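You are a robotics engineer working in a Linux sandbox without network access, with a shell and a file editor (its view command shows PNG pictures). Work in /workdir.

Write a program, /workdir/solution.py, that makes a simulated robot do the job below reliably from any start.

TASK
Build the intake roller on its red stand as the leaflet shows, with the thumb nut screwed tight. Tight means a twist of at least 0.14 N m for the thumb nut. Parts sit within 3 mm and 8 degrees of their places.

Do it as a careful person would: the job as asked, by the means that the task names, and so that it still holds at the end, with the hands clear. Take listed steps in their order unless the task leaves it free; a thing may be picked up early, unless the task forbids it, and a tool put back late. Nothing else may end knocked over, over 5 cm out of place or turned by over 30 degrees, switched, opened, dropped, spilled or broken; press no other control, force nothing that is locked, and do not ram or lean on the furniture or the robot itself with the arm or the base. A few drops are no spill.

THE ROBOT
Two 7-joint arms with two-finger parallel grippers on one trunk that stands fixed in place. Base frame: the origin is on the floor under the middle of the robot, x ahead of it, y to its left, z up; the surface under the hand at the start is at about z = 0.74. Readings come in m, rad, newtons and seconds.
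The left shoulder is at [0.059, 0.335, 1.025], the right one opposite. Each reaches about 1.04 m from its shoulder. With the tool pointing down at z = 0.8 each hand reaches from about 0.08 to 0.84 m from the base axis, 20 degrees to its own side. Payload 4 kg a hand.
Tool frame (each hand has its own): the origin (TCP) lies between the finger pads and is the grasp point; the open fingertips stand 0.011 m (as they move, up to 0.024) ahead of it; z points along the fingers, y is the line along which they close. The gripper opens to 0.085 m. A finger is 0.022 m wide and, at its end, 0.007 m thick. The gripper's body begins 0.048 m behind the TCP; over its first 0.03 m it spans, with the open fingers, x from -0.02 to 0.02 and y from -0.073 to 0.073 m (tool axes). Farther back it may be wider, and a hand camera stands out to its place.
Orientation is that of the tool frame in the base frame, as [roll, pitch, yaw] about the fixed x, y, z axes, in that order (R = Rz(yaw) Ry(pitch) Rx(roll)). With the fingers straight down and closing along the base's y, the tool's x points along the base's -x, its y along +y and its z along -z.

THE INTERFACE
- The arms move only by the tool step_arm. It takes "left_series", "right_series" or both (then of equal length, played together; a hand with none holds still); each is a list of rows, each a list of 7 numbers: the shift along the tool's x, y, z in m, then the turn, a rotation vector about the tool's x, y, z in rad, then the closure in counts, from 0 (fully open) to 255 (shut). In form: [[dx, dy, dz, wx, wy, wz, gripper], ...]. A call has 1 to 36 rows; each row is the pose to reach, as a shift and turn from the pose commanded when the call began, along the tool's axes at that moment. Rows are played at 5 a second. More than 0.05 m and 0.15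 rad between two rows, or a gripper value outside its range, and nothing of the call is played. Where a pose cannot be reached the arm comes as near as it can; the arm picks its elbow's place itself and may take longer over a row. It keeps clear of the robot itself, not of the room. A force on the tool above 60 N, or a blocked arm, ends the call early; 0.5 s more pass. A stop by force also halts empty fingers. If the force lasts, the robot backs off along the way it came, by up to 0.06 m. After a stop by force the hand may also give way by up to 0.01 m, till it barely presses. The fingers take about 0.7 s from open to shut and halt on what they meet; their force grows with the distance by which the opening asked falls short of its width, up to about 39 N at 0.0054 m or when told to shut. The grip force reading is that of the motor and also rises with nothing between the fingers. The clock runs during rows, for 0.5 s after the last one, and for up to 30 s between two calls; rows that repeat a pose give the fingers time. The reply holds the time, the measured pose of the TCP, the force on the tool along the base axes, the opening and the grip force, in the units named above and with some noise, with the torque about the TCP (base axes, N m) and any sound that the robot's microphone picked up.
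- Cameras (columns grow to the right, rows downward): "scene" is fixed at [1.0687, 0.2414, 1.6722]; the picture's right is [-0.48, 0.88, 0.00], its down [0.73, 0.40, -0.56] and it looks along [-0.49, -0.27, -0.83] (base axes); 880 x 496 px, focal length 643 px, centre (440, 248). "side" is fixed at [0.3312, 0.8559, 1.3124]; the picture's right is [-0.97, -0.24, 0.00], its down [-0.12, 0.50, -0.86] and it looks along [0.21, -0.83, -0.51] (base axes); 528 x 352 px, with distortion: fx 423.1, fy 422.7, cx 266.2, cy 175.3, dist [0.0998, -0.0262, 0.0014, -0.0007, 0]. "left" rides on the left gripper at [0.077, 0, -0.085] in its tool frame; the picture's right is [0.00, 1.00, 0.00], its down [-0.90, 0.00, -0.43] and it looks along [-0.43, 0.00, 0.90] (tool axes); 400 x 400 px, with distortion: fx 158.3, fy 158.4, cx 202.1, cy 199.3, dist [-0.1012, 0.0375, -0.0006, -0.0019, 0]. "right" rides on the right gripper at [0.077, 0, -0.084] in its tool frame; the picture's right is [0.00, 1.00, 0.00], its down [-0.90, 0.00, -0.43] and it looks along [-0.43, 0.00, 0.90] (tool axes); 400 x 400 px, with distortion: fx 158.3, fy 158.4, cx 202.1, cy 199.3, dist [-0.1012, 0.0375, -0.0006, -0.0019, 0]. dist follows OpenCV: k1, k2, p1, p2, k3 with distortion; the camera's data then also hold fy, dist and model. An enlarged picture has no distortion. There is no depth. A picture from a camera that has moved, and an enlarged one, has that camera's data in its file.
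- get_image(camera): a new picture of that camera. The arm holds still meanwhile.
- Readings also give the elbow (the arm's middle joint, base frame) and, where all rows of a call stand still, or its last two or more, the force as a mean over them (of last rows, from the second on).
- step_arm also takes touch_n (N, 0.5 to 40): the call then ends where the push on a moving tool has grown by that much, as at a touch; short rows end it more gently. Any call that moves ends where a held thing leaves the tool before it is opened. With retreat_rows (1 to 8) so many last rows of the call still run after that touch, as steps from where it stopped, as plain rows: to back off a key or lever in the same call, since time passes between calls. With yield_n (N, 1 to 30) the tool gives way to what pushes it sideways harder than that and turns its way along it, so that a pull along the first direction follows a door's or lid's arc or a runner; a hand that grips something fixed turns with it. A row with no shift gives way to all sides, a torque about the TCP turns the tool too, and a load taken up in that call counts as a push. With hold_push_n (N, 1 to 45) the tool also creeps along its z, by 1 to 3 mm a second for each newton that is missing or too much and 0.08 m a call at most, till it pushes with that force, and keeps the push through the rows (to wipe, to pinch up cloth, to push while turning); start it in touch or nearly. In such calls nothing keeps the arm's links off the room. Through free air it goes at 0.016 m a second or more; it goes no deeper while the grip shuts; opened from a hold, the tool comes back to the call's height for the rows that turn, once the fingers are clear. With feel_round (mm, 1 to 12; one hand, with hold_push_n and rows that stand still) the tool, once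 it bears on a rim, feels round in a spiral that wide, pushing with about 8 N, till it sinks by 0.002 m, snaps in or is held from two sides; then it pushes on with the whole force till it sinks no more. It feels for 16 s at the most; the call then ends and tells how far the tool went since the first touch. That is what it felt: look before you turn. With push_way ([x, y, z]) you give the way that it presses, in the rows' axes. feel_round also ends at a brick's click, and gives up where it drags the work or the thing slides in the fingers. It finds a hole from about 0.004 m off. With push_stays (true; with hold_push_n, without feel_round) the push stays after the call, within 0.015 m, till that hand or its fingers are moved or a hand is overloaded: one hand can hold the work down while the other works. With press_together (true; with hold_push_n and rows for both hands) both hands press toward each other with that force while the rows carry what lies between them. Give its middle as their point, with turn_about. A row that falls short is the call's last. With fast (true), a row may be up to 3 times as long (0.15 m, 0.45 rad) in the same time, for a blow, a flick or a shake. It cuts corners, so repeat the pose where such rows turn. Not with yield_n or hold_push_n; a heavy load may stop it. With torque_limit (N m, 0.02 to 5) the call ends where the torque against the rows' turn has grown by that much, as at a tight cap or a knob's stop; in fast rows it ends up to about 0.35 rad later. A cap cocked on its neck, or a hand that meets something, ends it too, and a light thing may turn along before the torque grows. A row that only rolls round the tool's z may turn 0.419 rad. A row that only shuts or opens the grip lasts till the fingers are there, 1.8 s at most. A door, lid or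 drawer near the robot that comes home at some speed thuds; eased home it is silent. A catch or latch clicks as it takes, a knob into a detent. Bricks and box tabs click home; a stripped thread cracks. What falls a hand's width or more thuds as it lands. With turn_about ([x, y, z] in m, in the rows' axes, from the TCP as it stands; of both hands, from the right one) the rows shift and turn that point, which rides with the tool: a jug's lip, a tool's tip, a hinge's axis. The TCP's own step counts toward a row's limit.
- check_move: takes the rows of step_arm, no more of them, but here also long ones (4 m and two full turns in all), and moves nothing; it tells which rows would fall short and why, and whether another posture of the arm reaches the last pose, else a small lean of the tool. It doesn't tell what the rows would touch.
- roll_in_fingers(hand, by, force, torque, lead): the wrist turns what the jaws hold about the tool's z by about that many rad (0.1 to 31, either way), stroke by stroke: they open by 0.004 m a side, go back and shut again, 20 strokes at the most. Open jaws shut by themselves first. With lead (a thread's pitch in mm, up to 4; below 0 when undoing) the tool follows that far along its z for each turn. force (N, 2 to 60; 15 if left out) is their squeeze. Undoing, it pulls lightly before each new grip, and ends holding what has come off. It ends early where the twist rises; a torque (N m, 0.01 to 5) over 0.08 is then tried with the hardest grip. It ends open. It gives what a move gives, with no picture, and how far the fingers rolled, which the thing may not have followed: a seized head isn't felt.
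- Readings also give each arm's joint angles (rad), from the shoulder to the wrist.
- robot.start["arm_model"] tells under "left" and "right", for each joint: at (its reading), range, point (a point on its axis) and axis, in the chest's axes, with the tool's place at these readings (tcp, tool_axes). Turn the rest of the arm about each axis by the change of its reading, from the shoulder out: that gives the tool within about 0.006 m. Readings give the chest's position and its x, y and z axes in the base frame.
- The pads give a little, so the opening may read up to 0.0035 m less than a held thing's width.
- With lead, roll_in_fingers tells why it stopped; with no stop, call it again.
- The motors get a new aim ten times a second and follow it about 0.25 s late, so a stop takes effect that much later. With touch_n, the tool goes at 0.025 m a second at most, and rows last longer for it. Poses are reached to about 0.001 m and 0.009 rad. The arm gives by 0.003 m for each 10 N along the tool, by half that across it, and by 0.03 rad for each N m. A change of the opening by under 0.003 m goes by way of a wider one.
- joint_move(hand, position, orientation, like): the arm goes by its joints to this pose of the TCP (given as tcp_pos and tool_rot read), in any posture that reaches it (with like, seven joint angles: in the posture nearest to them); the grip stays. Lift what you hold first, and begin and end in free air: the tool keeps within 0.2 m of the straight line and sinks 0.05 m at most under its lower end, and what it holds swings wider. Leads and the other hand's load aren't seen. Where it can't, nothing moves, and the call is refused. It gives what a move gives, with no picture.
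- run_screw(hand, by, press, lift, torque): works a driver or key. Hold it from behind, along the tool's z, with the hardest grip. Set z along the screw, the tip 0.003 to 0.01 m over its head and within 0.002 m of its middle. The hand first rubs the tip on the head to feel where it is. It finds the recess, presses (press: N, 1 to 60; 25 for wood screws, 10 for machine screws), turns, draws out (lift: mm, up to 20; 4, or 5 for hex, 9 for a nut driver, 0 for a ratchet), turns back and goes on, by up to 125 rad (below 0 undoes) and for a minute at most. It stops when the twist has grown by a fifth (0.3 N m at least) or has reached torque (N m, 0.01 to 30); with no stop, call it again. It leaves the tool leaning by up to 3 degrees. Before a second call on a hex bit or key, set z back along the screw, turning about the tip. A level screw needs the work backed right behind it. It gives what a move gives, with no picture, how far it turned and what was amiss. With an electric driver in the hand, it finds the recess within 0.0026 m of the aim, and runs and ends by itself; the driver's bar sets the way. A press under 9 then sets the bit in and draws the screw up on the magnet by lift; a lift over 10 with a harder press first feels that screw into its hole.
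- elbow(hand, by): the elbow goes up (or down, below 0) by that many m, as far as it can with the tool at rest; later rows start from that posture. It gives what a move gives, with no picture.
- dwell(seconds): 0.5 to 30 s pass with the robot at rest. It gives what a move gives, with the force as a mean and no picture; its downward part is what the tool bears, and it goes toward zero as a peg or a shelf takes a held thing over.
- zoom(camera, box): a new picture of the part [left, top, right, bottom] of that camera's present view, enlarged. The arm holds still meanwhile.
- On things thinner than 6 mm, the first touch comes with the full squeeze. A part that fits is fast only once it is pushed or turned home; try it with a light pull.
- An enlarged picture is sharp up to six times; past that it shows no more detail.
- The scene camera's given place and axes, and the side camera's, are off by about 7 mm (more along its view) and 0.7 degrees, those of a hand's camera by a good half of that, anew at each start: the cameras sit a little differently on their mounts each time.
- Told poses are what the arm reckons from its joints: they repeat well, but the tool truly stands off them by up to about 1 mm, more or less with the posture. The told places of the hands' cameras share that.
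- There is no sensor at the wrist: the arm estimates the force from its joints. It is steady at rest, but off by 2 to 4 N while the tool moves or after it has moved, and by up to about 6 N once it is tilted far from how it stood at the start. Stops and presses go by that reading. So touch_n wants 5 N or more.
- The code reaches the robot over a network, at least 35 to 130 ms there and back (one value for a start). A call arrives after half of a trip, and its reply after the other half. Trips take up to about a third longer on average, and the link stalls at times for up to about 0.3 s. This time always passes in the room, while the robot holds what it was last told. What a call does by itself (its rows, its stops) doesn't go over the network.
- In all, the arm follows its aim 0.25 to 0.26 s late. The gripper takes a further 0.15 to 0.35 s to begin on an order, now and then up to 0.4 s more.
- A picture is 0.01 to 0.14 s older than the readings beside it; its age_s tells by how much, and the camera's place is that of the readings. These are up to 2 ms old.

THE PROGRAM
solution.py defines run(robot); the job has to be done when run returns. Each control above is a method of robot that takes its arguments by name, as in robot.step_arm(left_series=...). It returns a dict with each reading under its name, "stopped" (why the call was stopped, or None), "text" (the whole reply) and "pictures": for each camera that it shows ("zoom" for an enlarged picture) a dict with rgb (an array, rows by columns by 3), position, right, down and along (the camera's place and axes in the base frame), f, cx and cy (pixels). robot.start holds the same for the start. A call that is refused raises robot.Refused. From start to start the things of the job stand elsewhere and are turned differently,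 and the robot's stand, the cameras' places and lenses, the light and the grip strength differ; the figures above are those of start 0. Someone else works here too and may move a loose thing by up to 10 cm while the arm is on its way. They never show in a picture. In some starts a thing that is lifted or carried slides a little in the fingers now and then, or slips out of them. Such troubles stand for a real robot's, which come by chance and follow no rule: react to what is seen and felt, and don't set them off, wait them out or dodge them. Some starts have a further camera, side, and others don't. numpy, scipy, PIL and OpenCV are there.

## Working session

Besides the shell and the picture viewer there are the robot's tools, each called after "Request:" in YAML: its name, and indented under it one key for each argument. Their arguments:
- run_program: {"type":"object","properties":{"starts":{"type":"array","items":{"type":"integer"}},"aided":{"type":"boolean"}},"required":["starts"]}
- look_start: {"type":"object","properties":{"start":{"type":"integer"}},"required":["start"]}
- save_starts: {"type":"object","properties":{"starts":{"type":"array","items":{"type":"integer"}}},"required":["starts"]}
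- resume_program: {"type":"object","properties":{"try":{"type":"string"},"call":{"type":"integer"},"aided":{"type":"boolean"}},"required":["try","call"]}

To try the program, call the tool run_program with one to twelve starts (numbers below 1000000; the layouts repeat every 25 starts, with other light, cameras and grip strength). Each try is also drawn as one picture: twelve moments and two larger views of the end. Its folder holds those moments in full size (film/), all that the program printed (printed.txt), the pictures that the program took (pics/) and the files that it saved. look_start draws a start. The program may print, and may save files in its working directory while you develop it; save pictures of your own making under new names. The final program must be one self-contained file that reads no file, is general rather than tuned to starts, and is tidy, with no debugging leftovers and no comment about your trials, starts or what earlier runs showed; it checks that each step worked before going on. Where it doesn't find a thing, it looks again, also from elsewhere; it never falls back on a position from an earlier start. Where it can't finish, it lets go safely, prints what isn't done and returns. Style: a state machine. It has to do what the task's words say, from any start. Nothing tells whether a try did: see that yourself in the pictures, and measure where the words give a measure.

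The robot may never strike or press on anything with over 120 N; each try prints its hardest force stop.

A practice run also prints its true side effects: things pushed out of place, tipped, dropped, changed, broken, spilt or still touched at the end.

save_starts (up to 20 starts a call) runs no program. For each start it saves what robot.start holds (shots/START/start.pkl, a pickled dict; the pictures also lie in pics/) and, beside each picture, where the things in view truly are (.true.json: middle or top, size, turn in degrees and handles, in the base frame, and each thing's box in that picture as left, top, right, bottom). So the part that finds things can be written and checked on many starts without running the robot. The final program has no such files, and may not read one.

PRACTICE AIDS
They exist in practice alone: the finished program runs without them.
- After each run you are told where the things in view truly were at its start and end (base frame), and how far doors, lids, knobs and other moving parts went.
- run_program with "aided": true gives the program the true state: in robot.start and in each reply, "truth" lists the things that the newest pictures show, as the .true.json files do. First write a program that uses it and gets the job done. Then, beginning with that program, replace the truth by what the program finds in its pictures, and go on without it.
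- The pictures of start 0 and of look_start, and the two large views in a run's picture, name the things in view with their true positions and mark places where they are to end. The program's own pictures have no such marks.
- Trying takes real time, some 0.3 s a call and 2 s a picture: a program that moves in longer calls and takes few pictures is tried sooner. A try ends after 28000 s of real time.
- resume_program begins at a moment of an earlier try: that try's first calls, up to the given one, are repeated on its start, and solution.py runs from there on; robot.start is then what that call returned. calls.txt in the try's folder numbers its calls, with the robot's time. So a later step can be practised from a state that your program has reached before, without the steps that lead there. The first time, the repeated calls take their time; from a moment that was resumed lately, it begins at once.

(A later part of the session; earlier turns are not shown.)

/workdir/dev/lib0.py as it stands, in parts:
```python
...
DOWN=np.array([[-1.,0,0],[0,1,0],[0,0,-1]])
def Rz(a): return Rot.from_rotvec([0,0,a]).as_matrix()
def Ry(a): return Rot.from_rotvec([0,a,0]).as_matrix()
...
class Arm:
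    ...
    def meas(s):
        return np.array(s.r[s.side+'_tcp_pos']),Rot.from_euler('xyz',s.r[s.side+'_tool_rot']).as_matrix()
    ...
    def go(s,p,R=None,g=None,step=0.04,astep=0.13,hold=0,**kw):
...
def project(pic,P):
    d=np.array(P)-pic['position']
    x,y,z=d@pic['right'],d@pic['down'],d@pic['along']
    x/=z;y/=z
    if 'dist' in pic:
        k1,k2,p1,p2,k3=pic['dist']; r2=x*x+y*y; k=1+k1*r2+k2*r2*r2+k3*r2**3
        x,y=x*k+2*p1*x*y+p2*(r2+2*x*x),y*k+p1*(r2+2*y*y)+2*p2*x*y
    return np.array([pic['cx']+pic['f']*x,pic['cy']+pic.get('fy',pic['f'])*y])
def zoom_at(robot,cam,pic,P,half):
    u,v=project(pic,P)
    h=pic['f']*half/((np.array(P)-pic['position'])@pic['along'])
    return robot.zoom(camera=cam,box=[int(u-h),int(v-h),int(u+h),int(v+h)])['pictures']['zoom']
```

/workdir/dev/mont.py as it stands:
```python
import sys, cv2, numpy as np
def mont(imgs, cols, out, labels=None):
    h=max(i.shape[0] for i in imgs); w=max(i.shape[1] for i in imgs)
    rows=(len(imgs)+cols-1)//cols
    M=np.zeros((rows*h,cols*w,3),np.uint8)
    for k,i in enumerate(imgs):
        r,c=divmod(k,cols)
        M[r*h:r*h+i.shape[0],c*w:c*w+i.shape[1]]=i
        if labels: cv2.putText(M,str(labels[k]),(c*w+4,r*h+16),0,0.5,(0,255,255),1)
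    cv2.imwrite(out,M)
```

Request:
run_program:
  starts: [1]
  aided: true

```text
start 1: the program ran to its end; ended at 57 s after 67 calls; force stops 0; side effects: none; picture: runs/005_start1/film.png
truly, at the start (base frame, m): roller shaft middle [0.74, 0.02, 0.767], turned 0.0 degrees; ball bearing middle [0.733, 0.318, 0.753], turned -12.0 degrees; toothed pulley middle [0.657, -0.288, 0.758], turned -31.0 degrees; roller wheel middle [0.426, 0.103, 0.75], turned -176.0 degrees; short spacer middle [0.504, -0.032, 0.755], turned -71.0 degrees; roller wheel middle [0.502, -0.317, 0.759], turned -174.0 degrees; long spacer middle [0.651, 0.285, 0.764], turned 19.0 degrees; roller wheel middle [0.683, 0.224, 0.759], turned 97.0 degrees; short spacer middle [0.65, 0.116, 0.755], turned 90.0 degrees; roller wheel middle [0.737, -0.29, 0.759], turned -138.0 degrees; ball bearing middle [0.717, -0.151, 0.753], turned 33.0 degrees; thumb nut middle [0.6, -0.384, 0.75], turned 44.0 degrees; roller stand middle [0.605, 0.02, 0.764], turned -90.0 degrees; roller board middle [0.635, 0.02, 0.753], turned -90.0 degrees
truly, at the end (base frame, m): roller shaft middle [0.74, 0.02, 0.767], turned 0.0 degrees; ball bearing middle [0.733, 0.318, 0.753], turned -12.0 degrees; toothed pulley middle [0.657, -0.288, 0.758], turned -31.0 degrees; roller wheel middle [0.426, 0.103, 0.75], turned -176.0 degrees; short spacer middle [0.504, -0.032, 0.755], turned -71.0 degrees; roller wheel middle [0.502, -0.317, 0.759], turned -174.0 degrees; long spacer middle [0.651, 0.285, 0.764], turned 19.0 degrees; roller wheel middle [0.683, 0.224, 0.759], turned 97.0 degrees; short spacer middle [0.65, 0.116, 0.755], turned 90.0 degrees; roller wheel middle [0.737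, -0.29, 0.759], turned -138.0 degrees; ball bearing middle [0.717, -0.151, 0.753], turned 33.0 degrees; thumb nut middle [0.6, -0.384, 0.75], turned 44.0 degrees; roller board middle [0.635, 0.02, 0.753], turned -90.0 degrees; roller stand middle [0.605, 0.02, 0.764], turned -90.0 degrees; leaflet middle [0.895, 0.02, 0.873], turned -90.0 degrees
[{'name': 'roller shaft', 'centre': [0.74, 0.02, 0.767], 'size': [0.025, 0.025, 0.22], 'yaw': 0.0, 'tilt': 90, 'foot_top_z': [0.755, 0.78]}, {'name': 'ball bearing', 'centre': [0.733, 0.318, 0.753], 'size': [0.029, 0.028, 0.009], 'yaw': -12.0, 'tilt': 0, 'foot_top_z': [0.749, 0.758]}, {'name': 'toothed pulley', 'centre': [0.657, -0.288, 0.758], 'size': [0.042, 0.042, 0.018], 'yaw': -31.0, 'tilt': 0, 'foot_top_z': [0.749, 0.767]}, {'name': 'roller wheel', 'centre': [0.426, 0.103, 0.75], 'size': [0.051, 0.05, 0.02], 'yaw': -176.0, 'tilt': 0, 'foot_top_z': [0.74, 0.76]}, {'name': 'short spacer', 'centre': [0.504, -0.032, 0.755], 'size': [0.021, 0.021, 0.013], 'yaw': -71.0, 'tilt': 0, 'foot_top_z': [0.749, 0.762]}, {'name': 'roller wheel', 'centre': [0.502, -0.317, 0.759], 'size': [0.051, 0.05, 0.02], 'yaw': -174.0, 'tilt': 0, 'foot_top_z': [0.749, 0.769]}, {'name': 'long spacer', 'centre': [0.651, 0.285, 0.764], 'size': [0.021, 0.021, 0.03], 'yaw': 19.0, 'tilt': 0, 'foot_top_z': [0.749, 0.779]}, {'name': 'roller wheel', 'centre': [0.683, 0.224, 0.759], 'size': [0.051, 0.05, 0.02], 'yaw': 97.0, 'tilt': 0, 'foot_top_z': [0.749, 0.769]}, {'name': 'short spacer', 'centre': [0.65, 0.116, 0.755], 'size': [0.021, 0.021, 0.013], 'yaw': 90.0, 'tilt': 0, 'foot_top_z': [0.749, 0.762]}, {'name': 'roller wheel', 'centre': [0.737, -0.29, 0.759], 'size': [0.051, 0.05, 0.02], 'yaw': -138.0, 'tilt': 0, 'foot_top_z': [0.749, 0.769]}, {'name': 'ball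 bearing', 'centre': [0.717, -0.151, 0.753], 'size': [0.029, 0.028, 0.009], 'yaw': 33.0, 'tilt': 0, 'foot_top_z': [0.749, 0.758]}, {'name': 'thumb nut', 'centre': [0.6, -0.384, 0.75], 'size': [0.025, 0.025, 0.02], 'yaw': 44.0, 'tilt': 0, 'foot_top_z': [0.74, 0.76]}, {'name': 'roller stand', 'centre': [0.605, 0.02, 0.764], 'size': [0.12, 0.12, 0.03], 'yaw': -90.0, 'tilt': 0, 'foot_top_z': [0.749, 0.779]}, {'name': 'roller board', 'centre': [0.635, 0.02, 0.753], 'size': [0.7, 0.29, 0.027], 'yaw': -90.0, 'tilt': 0, 'foot_top_z': [0.74, 0.767]}]
```

```bash
cd /workdir; python3 - <<'E'
import sys,glob; sys.path.insert(0,'dev')
from mont import *
fs=sorted(glob.glob('runs/005_start1/pics/*zoom.png'))
mont([cv2.imread(f) for f in fs[:12]],4,'dev/m1.png')
mont([cv2.imread(f) for f in fs[12:]],4,'dev/m2.png')
E
```

```text
(no output)
```

View /workdir/dev/m1.png

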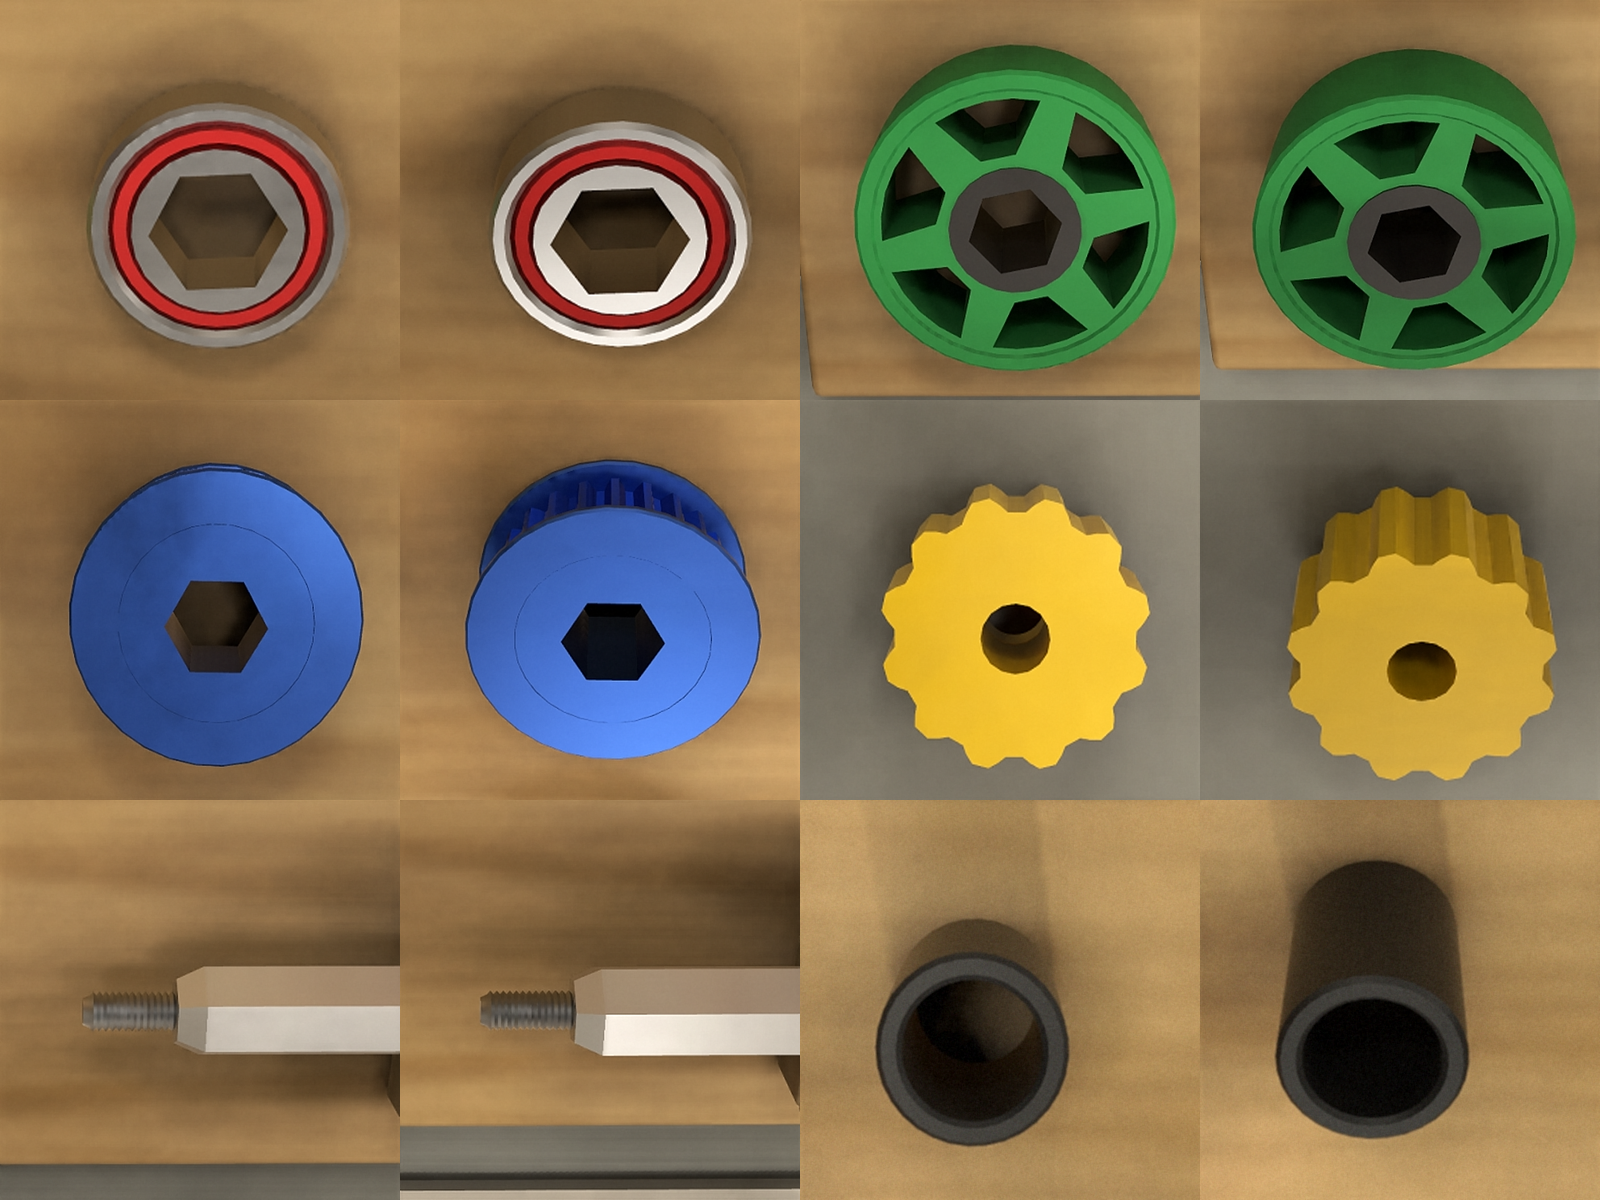

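View /workdir/dev/m2.png

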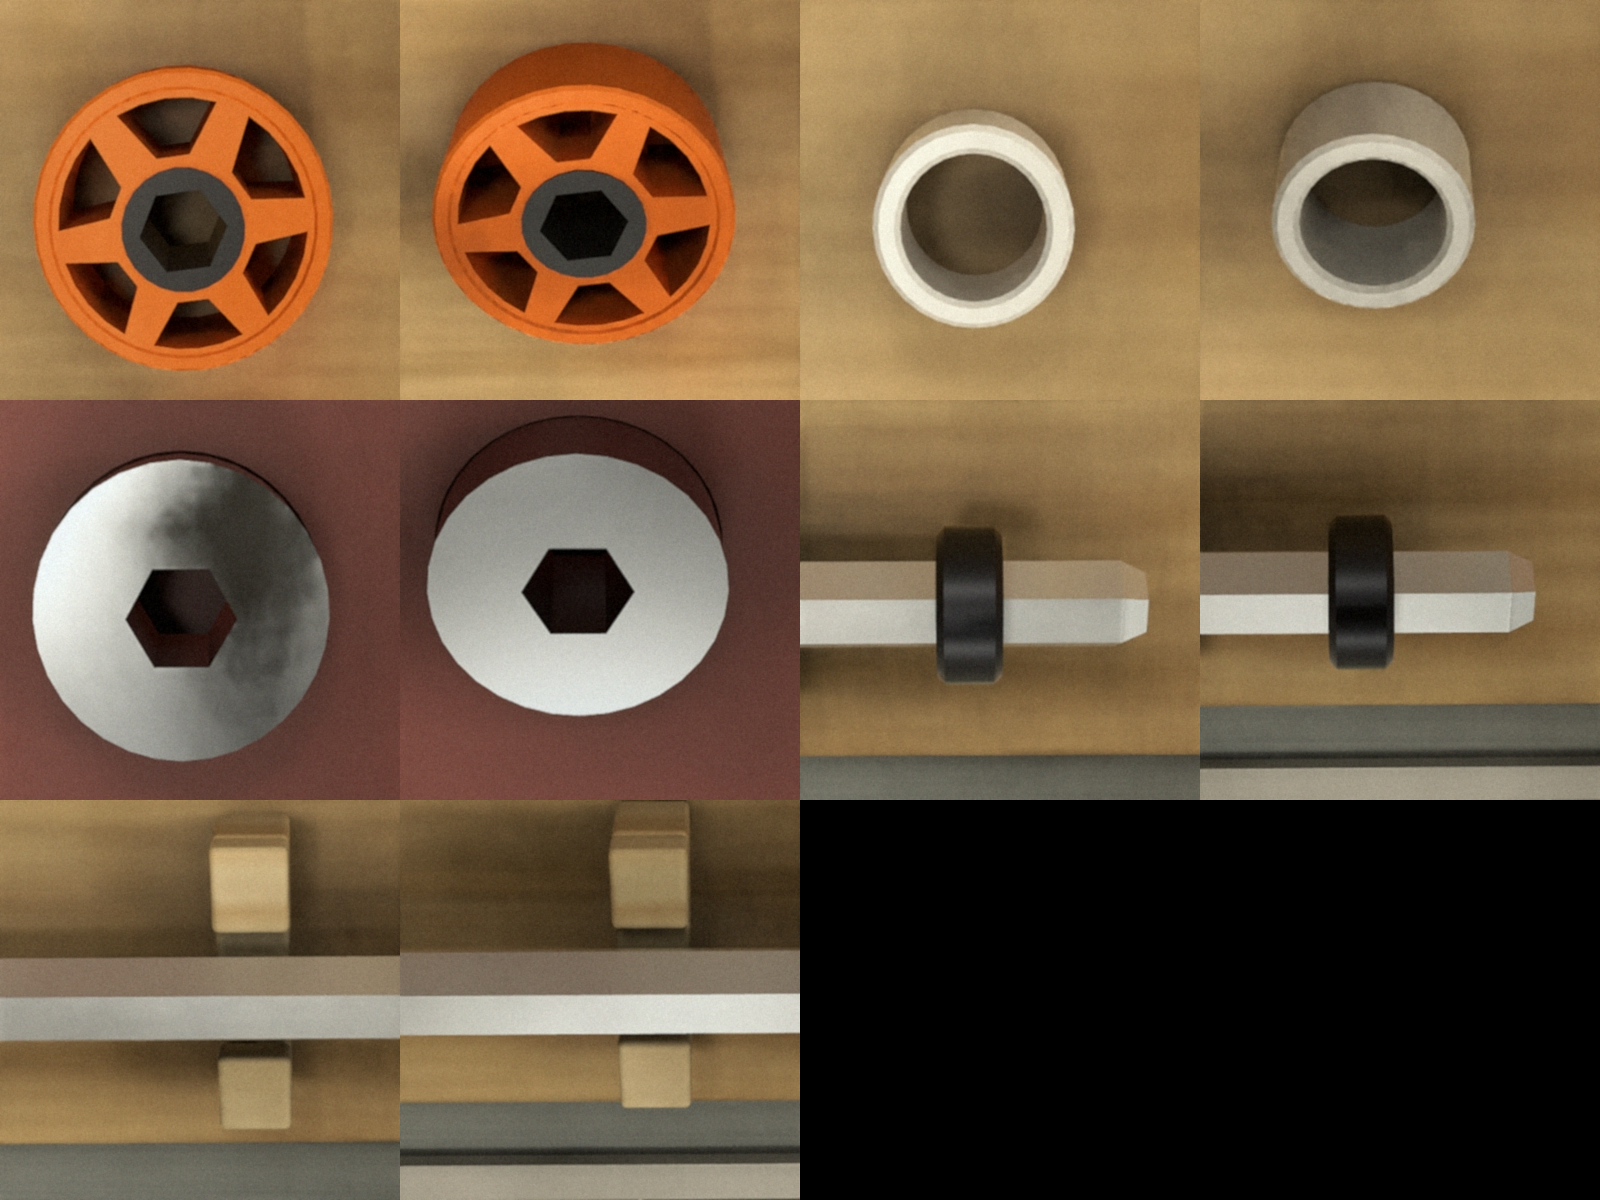

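```bash
cd /workdir; cat dev/lib0.py > solution.py; cat >> solution.py <<'E'
import pickle
def cam_now(robot,a):
    side=a.side
    p,R=a.meas()
    pic=dict(robot.start['pictures'][side])
    p0=np.array(robot.start[side+'_tcp_pos']); R0=Rot.from_euler('xyz',robot.start[side+'_tool_rot']).as_matrix()
    pic['position']=p+R@R0.T@(pic['position']-p0)
    for k in ('right','down','along'): pic[k]=R@R0.T@pic[k]
    return pic
def run(robot):
    L=Arm(robot,'left'); A=Arm(robot,'right')
    L.go([0.5,0.25,0.88],DOWN)
    A.go([0.5,-0.15,1.0],Rz(np.pi/2)@DOWN)
    print(A.go([0.5,-0.12,0.90],Rz(np.pi/2)@Ry(-np.radians(75))@DOWN)['text'])
    out=[]
    for yaw,g in [(0,0),(0,255),(90,255),(90,170),(90,85),(90,0)]:
        L.go(L.p,Rz(np.radians(yaw))@DOWN,g=g,hold=6)
        print(g,L.r['left_width'])
        pic=cam_now(robot,A)
        if g==0: out.append((L.meas(),zoom_at(robot,'right',pic,L.p+[0,0,0.13],0.18)))
        out.append((L.meas(),zoom_at(robot,'right',pic,L.p+[-0.03*(yaw==0),0,0.05],0.09)))
    pickle.dump(out,open('hand.pkl','wb'))
    for g in range(0,256,15):
        L.go(L.p,g=g,hold=5); print(g,L.r['left_width'],L.r['left_finger_force'])
E
```

```text
(no output)
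```

Request:
run_program:
  starts: [1]

```text
start 1: the program ran to its end; ended at 62 s after 35 calls; force stops 0; side effects: none; picture: runs/006_start1/film.png
truly, at the start (base frame, m): roller shaft middle [0.74, 0.02, 0.767], turned 0.0 degrees; ball bearing middle [0.733, 0.318, 0.753], turned -12.0 degrees; toothed pulley middle [0.657, -0.288, 0.758], turned -31.0 degrees; roller wheel middle [0.426, 0.103, 0.75], turned -176.0 degrees; short spacer middle [0.504, -0.032, 0.755], turned -71.0 degrees; roller wheel middle [0.502, -0.317, 0.759], turned -174.0 degrees; long spacer middle [0.651, 0.285, 0.764], turned 19.0 degrees; roller wheel middle [0.683, 0.224, 0.759], turned 97.0 degrees; short spacer middle [0.65, 0.116, 0.755], turned 90.0 degrees; roller wheel middle [0.737, -0.29, 0.759], turned -138.0 degrees; ball bearing middle [0.717, -0.151, 0.753], turned 33.0 degrees; thumb nut middle [0.6, -0.384, 0.75], turned 44.0 degrees; roller stand middle [0.605, 0.02, 0.764], turned -90.0 degrees; roller board middle [0.635, 0.02, 0.753], turned -90.0 degrees
truly, at the end (base frame, m): roller shaft middle [0.74, 0.02, 0.767], turned 0.0 degrees; ball bearing middle [0.733, 0.318, 0.753], turned -12.0 degrees; toothed pulley middle [0.657, -0.288, 0.758], turned -31.0 degrees; roller wheel middle [0.426, 0.103, 0.75], turned -176.0 degrees; short spacer middle [0.504, -0.032, 0.755], turned -71.0 degrees; roller wheel middle [0.502, -0.317, 0.759], turned -174.0 degrees; long spacer middle [0.651, 0.285, 0.764], turned 19.0 degrees; roller wheel middle [0.683, 0.224, 0.759], turned 97.0 degrees; short spacer middle [0.65, 0.116, 0.755], turned 90.0 degrees; roller wheel middle [0.737, -0.29, 0.759], turned -138.0 degrees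; ball bearing middle [0.717, -0.151, 0.753], turned 33.0 degrees; thumb nut middle [0.6, -0.384, 0.75], turned 44.0 degrees; roller stand middle [0.605, 0.02, 0.764], turned -90.0 degrees; roller board middle [0.635, 0.02, 0.753], turned -90.0 degrees; leaflet middle [0.895, 0.02, 0.873], turned -90.0 degrees
clock: 6.7
left_tcp_pos: [0.4995, 0.2501, 0.8801]
left_tool_rot: [-3.14, 0.0, 3.14]
left_ft_force: [-0.4, 1.0, -0.6]
left_torque: [-0.13, 0.0, 0.08]
left_width: 0.0852
left_finger_force: 0.0
left_joint angles: [-0.096, 0.552, -0.403, 1.747, 0.264, 0.895, 2.724]
left_elbow: [0.277, 0.3569, 1.3842]
right_tcp_pos: [0.5021, -0.1446, 0.9453]
right_tool_rot: [-3.136, 0.74, -1.847]
right_ft_force: [0.8, 1.0, 0.5]
right_torque: [-0.21, 0.04, 0.16]
right_width: 0.0852
right_finger_force: 0.2
right_joint angles: [-0.347, 1.901, -2.639, 1.97, 1.641, 1.932, 3.063]
right_elbow: [0.4289, -0.482, 0.8909]
right hand out of reach, approached as far as the arm can: row 7 (row 7: joint 7 at its end (1 is at the shoulder); short by 0.008 m and 0.105 rad)
right joints allow a turn about the tool's z of: [6.109, 0.0]
chest position: [-0.0001, 0.0, 1.0246]
chest axes: [[1.0, 0.0, 0.0], [0.0, 1.0, 0.0], [0.0, 0.0, 1.0]]
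0 0.0852
255 0.0
255 0.0
170 0.028
85 0.0568
0 0.0848
0 0.0848 0.1
15 0.0804 0.0
30 0.0756 0.1
45 0.0704 0.1
60 0.0656 0.0
75 0.0608 0.0
90 0.0556 0.1
105 0.0504 0.0
120 0.0452 0.1
135 0.0404 0.1
150 0.0352 0.0
165 0.0304 0.0
180 0.0252 0.2
195 0.02 0.1
210 0.0152 0.0
225 0.01 0.0
240 0.0044 0.1
255 0.0 16.9
```

```bash
cd /workdir; python3 - <<'E'
s=open('solution.py').read()
s=s.replace("A.go([0.5,-0.15,1.0],Rz(np.pi/2)@DOWN)","A.go([0.5,-0.2,1.0],Rz(-np.pi/2)@DOWN)")
s=s.replace("A.go([0.5,-0.12,0.90],Rz(np.pi/2)@Ry(-np.radians(75))@DOWN)","A.go([0.5,-0.08,0.86],Rz(-np.pi/2)@Ry(np.radians(90))@DOWN)")
s=s[:s.index("    for g in range(0,256,15)")]
open('solution.py','w').write(s)
E
```

```text
(no output)
```

Request:
run_program:
  starts: [1]

```text
start 1: the program ran to its end; ended at 25 s after 17 calls; force stops 0; side effects: none; picture: runs/007_start1/film.png
truly, at the start (base frame, m): roller shaft middle [0.74, 0.02, 0.767], turned 0.0 degrees; ball bearing middle [0.733, 0.318, 0.753], turned -12.0 degrees; toothed pulley middle [0.657, -0.288, 0.758], turned -31.0 degrees; roller wheel middle [0.426, 0.103, 0.75], turned -176.0 degrees; short spacer middle [0.504, -0.032, 0.755], turned -71.0 degrees; roller wheel middle [0.502, -0.317, 0.759], turned -174.0 degrees; long spacer middle [0.651, 0.285, 0.764], turned 19.0 degrees; roller wheel middle [0.683, 0.224, 0.759], turned 97.0 degrees; short spacer middle [0.65, 0.116, 0.755], turned 90.0 degrees; roller wheel middle [0.737, -0.29, 0.759], turned -138.0 degrees; ball bearing middle [0.717, -0.151, 0.753], turned 33.0 degrees; thumb nut middle [0.6, -0.384, 0.75], turned 44.0 degrees; roller stand middle [0.605, 0.02, 0.764], turned -90.0 degrees; roller board middle [0.635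, 0.02, 0.753], turned -90.0 degrees
truly, at the end (base frame, m): roller shaft middle [0.74, 0.02, 0.767], turned 0.0 degrees; ball bearing middle [0.733, 0.318, 0.753], turned -12.0 degrees; toothed pulley middle [0.657, -0.288, 0.758], turned -31.0 degrees; roller wheel middle [0.426, 0.103, 0.75], turned -176.0 degrees; short spacer middle [0.504, -0.032, 0.755], turned -71.0 degrees; roller wheel middle [0.502, -0.317, 0.759], turned -174.0 degrees; long spacer middle [0.651, 0.285, 0.764], turned 19.0 degrees; roller wheel middle [0.683, 0.224, 0.759], turned 97.0 degrees; short spacer middle [0.65, 0.116, 0.755], turned 90.0 degrees; roller wheel middle [0.737, -0.29, 0.759], turned -138.0 degrees; ball bearing middle [0.717, -0.151, 0.753], turned 33.0 degrees; thumb nut middle [0.6, -0.384, 0.75], turned 44.0 degrees; roller stand middle [0.605, 0.02, 0.764], turned -90.0 degrees; roller board middle [0.635, 0.02, 0.753], turned -90.0 degrees; leaflet middle [0.895, 0.02, 0.873], turned -90.0 degrees
clock: 7.8
left_tcp_pos: [0.4994, 0.2496, 0.8805]
left_tool_rot: [-3.14, 0.0, 3.14]
left_ft_force: [-1.8, 0.6, 0.5]
left_torque: [-0.05, -0.3, 0.01]
left_width: 0.0852
left_finger_force: 0.0
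left_joint angles: [-0.096, 0.552, -0.403, 1.747, 0.264, 0.897, 2.724]
left_elbow: [0.2769, 0.3571, 1.3849]
right_tcp_pos: [0.4991, -0.0798, 0.8605]
right_tool_rot: [-0.217, -1.569, -1.354]
right_ft_force: [5.0, 0.9, 3.1]
right_torque: [-0.44, -0.07, 0.77]
right_width: 0.0852
right_finger_force: 0.0
right_joint angles: [-0.803, 1.703, -1.138, 1.745, -0.34, 0.672, 2.246]
right_elbow: [0.3439, -0.6371, 0.9749]
right joints allow a turn about the tool's z of: [5.934, -1.745]
chest position: [-0.0001, 0.0, 1.0246]
chest axes: [[1.0, 0.0, 0.0], [0.0, 1.0, 0.0], [0.0, 0.0, 1.0]]
0 0.0852
255 0.0
255 0.0
170 0.028
85 0.0568
0 0.0848
```

```bash
cd /workdir; ls runs/007_start1; python3 - <<'E'
import sys,glob,pickle; sys.path.insert(0,'dev')
from mont import *
from lib0 import *
out=pickle.load(open('runs/007_start1/hand.pkl','rb'))
ims=[]
for (p,R),pic in out:
    im=cv2.resize(pic['rgb'][:,:,::-1],None,fx=1.25,fy=1.25,interpolation=cv2.INTER_CUBIC)
    im=(255*(im/255.)**0.6).astype(np.uint8)
    ax=0 if abs(R[0,0])>0.7 else 1
    st=0.05 if pic['f']<600 else 0.02
    for z in np.arange(-0.3,0.041,st) if st>0.03 else np.arange(-0.14,0.041,st):
        for x in np.arange(-0.1,0.121,st):
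            v=np.zeros(3); v[ax]=x; v[2]=z
            u=project(pic,p+R@v)*1.25
            cv2.circle(im,tuple(int(round(a)) for a in u),2,(0,0,255) if abs(x)>1e-6 and abs(z)>1e-6 else (0,255,0),-1)
    ims.append(im)
mont(ims,4,'dev/m1.png')
E
```

```text
calls.txt
film
film.png
hand.pkl
pics
printed.txt
solution.py
```

View /workdir/dev/m1.png

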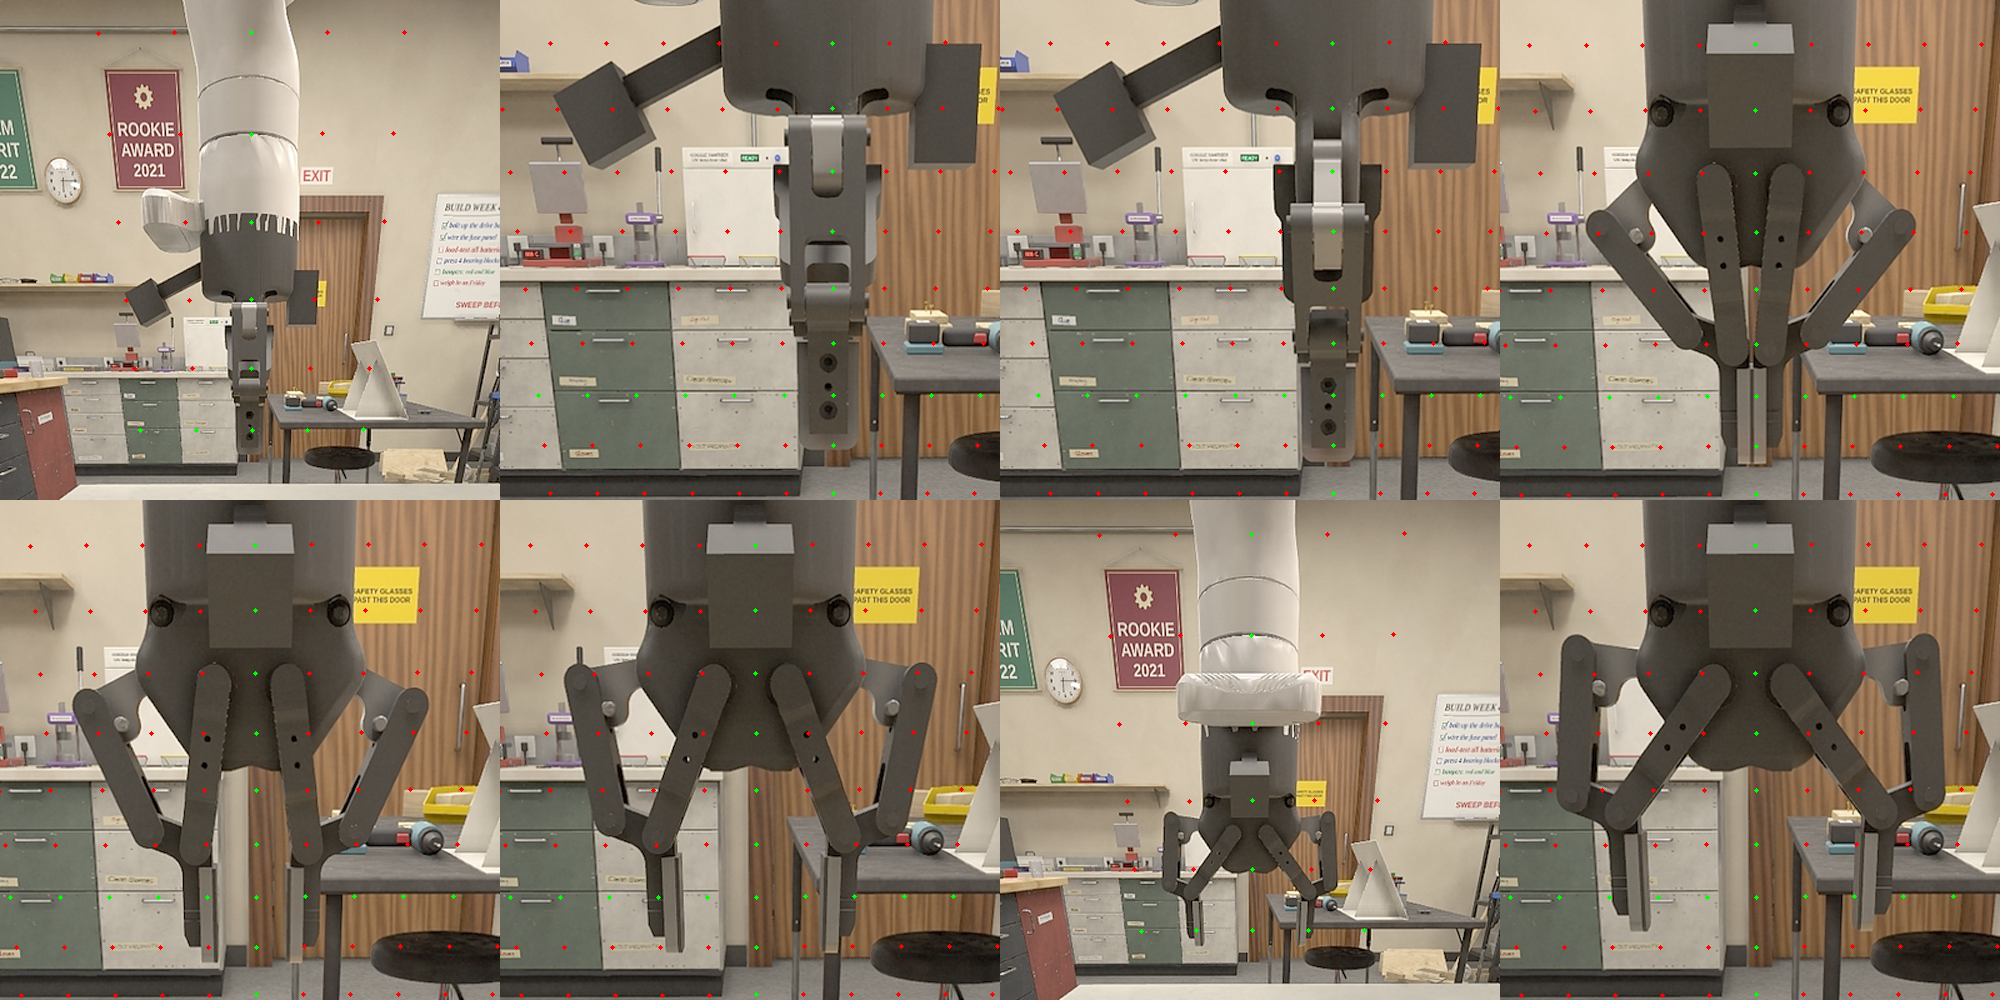

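```bash
cd /workdir; cat >> dev/lib0.py <<'E'
def cam_now(robot,a):
    side=a.side
    p,R=a.meas()
    pic=dict(robot.start['pictures'][side])
    p0=np.array(robot.start[side+'_tcp_pos']); R0=Rot.from_euler('xyz',robot.start[side+'_tool_rot']).as_matrix()
    pic['position']=p+R@R0.T@(pic['position']-p0)
    for k in ('right','down','along'): pic[k]=R@R0.T@pic[k]
    return pic
def show(tag,a):
    r=a.r; s=a.side
    extra=[l for l in r['text'].split('\n') if not l.startswith(('left_','right_','chest','clock','left joints','right joints'))]
    print(tag,r['clock'],r[s+'_tcp_pos'],r[s+'_tool_rot'],'F',r[s+'_ft_force'],'T',r[s+'_torque'],'w',r[s+'_width'],r[s+'_finger_force'],'el',r[s+'_elbow'][2],r['stopped'],extra)
def tipz(w): return -0.0324+np.sqrt(0.05715**2-(w/2-0.0052)**2)
def cnt(w): return int(round((0.0852-w)/0.000334))
D=np.radians
E
cat dev/lib0.py > solution.py; cat >> solution.py <<'E'
def run(robot):
    L=Arm(robot,'left'); A=Arm(robot,'right')
    A.go([0.5,-0.3,1.0])
    Rg=Ry(-D(30))@Rz(D(90))@DOWN
    P=np.array([0.74,0.04,0.7675])
    L.go([0.68,0.04,0.92],Rz(D(90))@DOWN,g=cnt(0.026))
    L.go(P-0.08*Rg[:,2],Rg); show('pre',L)
    L.go(P-0.018*Rg[:,2],step=0.01,touch_n=10); show('at',L)
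    L.go(L.p,g=255); show('grip',L)
    zoom_at(robot,'left',cam_now(robot,L),P,0.07)
    L.go(L.p+[0,0,0.03],step=0.01); show('lift',L)
    L.go([0.62,0.04,0.93]); show('lift',L)
    Ri=Rz(D(150))@Ry(D(90))@DOWN
    print(Ri)
    H=np.array([0.605,0.02,0.779])
    L.go(H-0.018*Ri[:,2]+[0,0,0.09+0.05],Ri); show('up',L); print(L.r['left_joint angles'],L.r['left_elbow'])
    L.go(H-0.018*Ri[:,2]+[0,0,0.09+0.006],Ri); show('hover',L)
    robot.get_image(camera='left')
    A.go([0.605,-0.17,0.93],Rz(-D(90))@Ry(D(60))@DOWN)
    A.go([0.605,-0.12,0.80],Rz(-D(90))@Ry(D(70))@DOWN); show('watch',A)
    zoom_at(robot,'right',cam_now(robot,A),H+[0,0,0.015],0.035)
    L.go(L.p-[0,0,0.04],step=0.004,touch_n=12); show('down',L)
    zoom_at(robot,'right',cam_now(robot,A),H+[0,0,0.015],0.035)
    L.go(L.p,hold=3); show('rest',L)
    L.go(L.p,g=cnt(0.04)); show('open',L)
    L.go(L.p-0.06*Ri[:,2]); show('back',L)
    zoom_at(robot,'right',cam_now(robot,A),H+[0,0,0.015],0.035)
    robot.get_image(camera='right')
    A.go([0.55,-0.25,1.0])
    A.go([0.5,-0.3,1.0],Rz(-D(90))@DOWN)
    L.go([0.45,0.2,1.05])
    L.go([0.5,0.25,1.05],Rz(D(90))@DOWN)
E
```

```text
(no output)
```

Request:
run_program:
  starts: [1]

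```text
start 1: the program ran to its end; ended at 38 s after 25 calls; force stops 0; side effects: none; picture: runs/008_start1/film.png
truly, at the start (base frame, m): roller shaft middle [0.74, 0.02, 0.767], turned 0.0 degrees; ball bearing middle [0.733, 0.318, 0.753], turned -12.0 degrees; toothed pulley middle [0.657, -0.288, 0.758], turned -31.0 degrees; roller wheel middle [0.426, 0.103, 0.75], turned -176.0 degrees; short spacer middle [0.504, -0.032, 0.755], turned -71.0 degrees; roller wheel middle [0.502, -0.317, 0.759], turned -174.0 degrees; long spacer middle [0.651, 0.285, 0.764], turned 19.0 degrees; roller wheel middle [0.683, 0.224, 0.759], turned 97.0 degrees; short spacer middle [0.65, 0.116, 0.755], turned 90.0 degrees; roller wheel middle [0.737, -0.29, 0.759], turned -138.0 degrees; ball bearing middle [0.717, -0.151, 0.753], turned 33.0 degrees; thumb nut middle [0.6, -0.384, 0.75], turned 44.0 degrees; roller stand middle [0.605, 0.02, 0.764], turned -90.0 degrees; roller board middle [0.635, 0.02, 0.753], turned -90.0 degrees
truly, at the end (base frame, m): roller shaft middle [0.605, 0.02, 0.867], turned 30.0 degrees; ball bearing middle [0.733, 0.318, 0.753], turned -12.0 degrees; toothed pulley middle [0.657, -0.288, 0.758], turned -31.0 degrees; roller wheel middle [0.426, 0.103, 0.75], turned -176.0 degrees; short spacer middle [0.504, -0.032, 0.755], turned -71.0 degrees; roller wheel middle [0.502, -0.317, 0.759], turned -174.0 degrees; long spacer middle [0.651, 0.285, 0.764], turned 19.0 degrees; roller wheel middle [0.683, 0.224, 0.759], turned 97.0 degrees; short spacer middle [0.65, 0.116, 0.755], turned 90.0 degrees; roller wheel middle [0.737, -0.29, 0.759], turned -138.0 degrees; ball bearing middle [0.717, -0.151,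 0.753], turned 33.0 degrees; thumb nut middle [0.6, -0.384, 0.75], turned 44.0 degrees; roller stand middle [0.605, 0.02, 0.764], turned -90.0 degrees; roller board middle [0.635, 0.02, 0.753], turned -90.0 degrees; leaflet middle [0.895, 0.02, 0.873], turned -90.0 degrees
pre 6.9 [0.6997, 0.0397, 0.8371] [-2.62, -0.003, -1.571] F [-1.5, 1.2, -1.0] T [-0.03, -0.37, 0.06] w 0.026 0.1 el 1.3 None []
at 10.0 [0.7304, 0.04, 0.7831] [-2.62, -0.003, -1.571] F [-2.2, 0.0, -1.1] T [-0.09, -0.37, 0.36] w 0.026 0.0 el 1.255 None []
grip 11.1 [0.7314, 0.0404, 0.7829] [-2.62, -0.003, -1.571] F [-1.4, 1.1, -2.0] T [-0.15, -0.28, 0.18] w 0.0128 20.6 el 1.255 None []
lift 12.6 [0.7307, 0.0401, 0.8134] [-2.62, -0.003, -1.571] F [-0.8, 0.7, -3.5] T [-0.07, -0.45, 0.01] w 0.0128 20.3 el 1.2711 None []
lift 14.3 [0.6197, 0.0405, 0.9301] [-2.62, -0.002, -1.571] F [-0.3, 1.1, -3.6] T [-0.09, -0.4, -0.03] w 0.0128 21.2 el 1.3729 None []
[[ 1.92296269e-16 -5.00000000e-01  8.66025404e-01]
 [-1.11022302e-16 -8.66025404e-01 -5.00000000e-01]
 [ 1.00000000e+00  0.00000000e+00 -2.22044605e-16]]
up 17.6 [0.5897, 0.029, 0.9188] [0.482, -1.571, 2.138] F [-1.4, 3.0, -5.8] T [-0.15, -0.4, -0.09] w 0.0128 21.0 el 1.2119 None []
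[0.29, 1.114, -0.276, 2.285, 0.108, -1.785, 0.269] [0.4229, 0.2283, 1.2119]
hover 18.6 [0.5895, 0.0297, 0.8751] [0.38, -1.567, 2.237] F [-3.6, 2.9, -3.7] T [0.1, -0.25, 0.02] w 0.0128 21.1 el 1.163 None []
watch 23.8 [0.6051, -0.1195, 0.8003] [-3.138, -1.224, 1.572] F [3.2, 0.0, 1.6] T [-0.32, 0.14, 0.49] w 0.0852 0.1 el 1.0849 None []
down 26.8 [0.5903, 0.0287, 0.8459] [0.159, -1.56, 2.459] F [-1.7, 2.6, -3.4] T [-0.2, -0.41, -0.06] w 0.0128 20.8 el 1.1279 stopped in row 11 (left hand): the force on the tool changed by as much as was asked; the commanded pose now lies on the row's line, as far along as the tool got ["stopped in row 11 (left hand): the force on the tool changed by as much as was asked; the commanded pose now lies on the row's line, as far along as the tool got"]
rest 28.2 [0.5898, 0.029, 0.8461] [0.899, -1.571, 1.721] F [-1.2, 0.9, -4.6] T [-0.17, -0.55, 0.09] w 0.0128 20.7 el 1.1321 None []
open 29.4 [0.5895, 0.029, 0.8457] [-2.223, -1.571, -1.442] F [-1.8, 2.1, -4.5] T [-0.14, -0.47, 0.04] w 0.04 0.1 el 1.1311 None []
back 30.8 [0.5372, 0.0588, 0.8472] [2.382, -1.569, 0.239] F [-0.9, 2.1, -4.6] T [-0.2, -0.49, -0.06] w 0.04 0.1 el 1.071 None []
```

```bash
cd /workdir; cat > dev/pics.py <<'E'
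import sys,glob; sys.path.insert(0,'/workdir/dev')
from mont import *
run=sorted(glob.glob('/workdir/runs/*'))[-1] if len(sys.argv)<2 or sys.argv[1]=='-' else glob.glob('/workdir/runs/'+sys.argv[1]+'*')[0]
fs=[f for f in sorted(glob.glob(run+'/pics/*.png')) if not f.split('/')[-1].startswith('000')]
if len(sys.argv)>2:
    lo,hi=map(int,sys.argv[2].split(':')); fs=[f for f in fs if lo<=int(f.split('/')[-1].split('_')[0])<=hi]
sz=int(sys.argv[3]) if len(sys.argv)>3 else 400
ims=[cv2.imread(f) for f in fs]
ims=[cv2.resize(i,(sz,int(sz*i.shape[0]/i.shape[1])),interpolation=cv2.INTER_AREA) for i in ims]
mont(ims,min(len(ims),1600//sz),'/workdir/dev/m1.png',[f.split('/')[-1][:-4] for f in fs])
print(run,len(fs))
E
python3 dev/pics.py; cat runs/008*/printed.txt | cut -c1-400
```

```text
/workdir/runs/008_start1 6
pre 6.9 [0.6997, 0.0397, 0.8371] [-2.62, -0.003, -1.571] F [-1.5, 1.2, -1.0] T [-0.03, -0.37, 0.06] w 0.026 0.1 el 1.3 None []
at 10.0 [0.7304, 0.04, 0.7831] [-2.62, -0.003, -1.571] F [-2.2, 0.0, -1.1] T [-0.09, -0.37, 0.36] w 0.026 0.0 el 1.255 None []
grip 11.1 [0.7314, 0.0404, 0.7829] [-2.62, -0.003, -1.571] F [-1.4, 1.1, -2.0] T [-0.15, -0.28, 0.18] w 0.0128 20.6 el 1.255 None []
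lift 12.6 [0.7307, 0.0401, 0.8134] [-2.62, -0.003, -1.571] F [-0.8, 0.7, -3.5] T [-0.07, -0.45, 0.01] w 0.0128 20.3 el 1.2711 None []
lift 14.3 [0.6197, 0.0405, 0.9301] [-2.62, -0.002, -1.571] F [-0.3, 1.1, -3.6] T [-0.09, -0.4, -0.03] w 0.0128 21.2 el 1.3729 None []
[[ 1.92296269e-16 -5.00000000e-01  8.66025404e-01]
 [-1.11022302e-16 -8.66025404e-01 -5.00000000e-01]
 [ 1.00000000e+00  0.00000000e+00 -2.22044605e-16]]
up 17.6 [0.5897, 0.029, 0.9188] [0.482, -1.571, 2.138] F [-1.4, 3.0, -5.8] T [-0.15, -0.4, -0.09] w 0.0128 21.0 el 1.2119 None []
[0.29, 1.114, -0.276, 2.285, 0.108, -1.785, 0.269] [0.4229, 0.2283, 1.2119]
hover 18.6 [0.5895, 0.0297, 0.8751] [0.38, -1.567, 2.237] F [-3.6, 2.9, -3.7] T [0.1, -0.25, 0.02] w 0.0128 21.1 el 1.163 None []
watch 23.8 [0.6051, -0.1195, 0.8003] [-3.138, -1.224, 1.572] F [3.2, 0.0, 1.6] T [-0.32, 0.14, 0.49] w 0.0852 0.1 el 1.0849 None []
down 26.8 [0.5903, 0.0287, 0.8459] [0.159, -1.56, 2.459] F [-1.7, 2.6, -3.4] T [-0.2, -0.41, -0.06] w 0.0128 20.8 el 1.1279 stopped in row 11 (left hand): the force on the tool changed by as much as was asked; the commanded pose now lies on the row's line, as far along as the tool got ["stopped in row 11 (left hand): the force on the tool changed by as much as was asked; the commanded pose now lie
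rest 28.2 [0.5898, 0.029, 0.8461] [0.899, -1.571, 1.721] F [-1.2, 0.9, -4.6] T [-0.17, -0.55, 0.09] w 0.0128 20.7 el 1.1321 None []
open 29.4 [0.5895, 0.029, 0.8457] [-2.223, -1.571, -1.442] F [-1.8, 2.1, -4.5] T [-0.14, -0.47, 0.04] w 0.04 0.1 el 1.1311 None []
back 30.8 [0.5372, 0.0588, 0.8472] [2.382, -1.569, 0.239] F [-0.9, 2.1, -4.6] T [-0.2, -0.49, -0.06] w 0.04 0.1 el 1.071 None []
```

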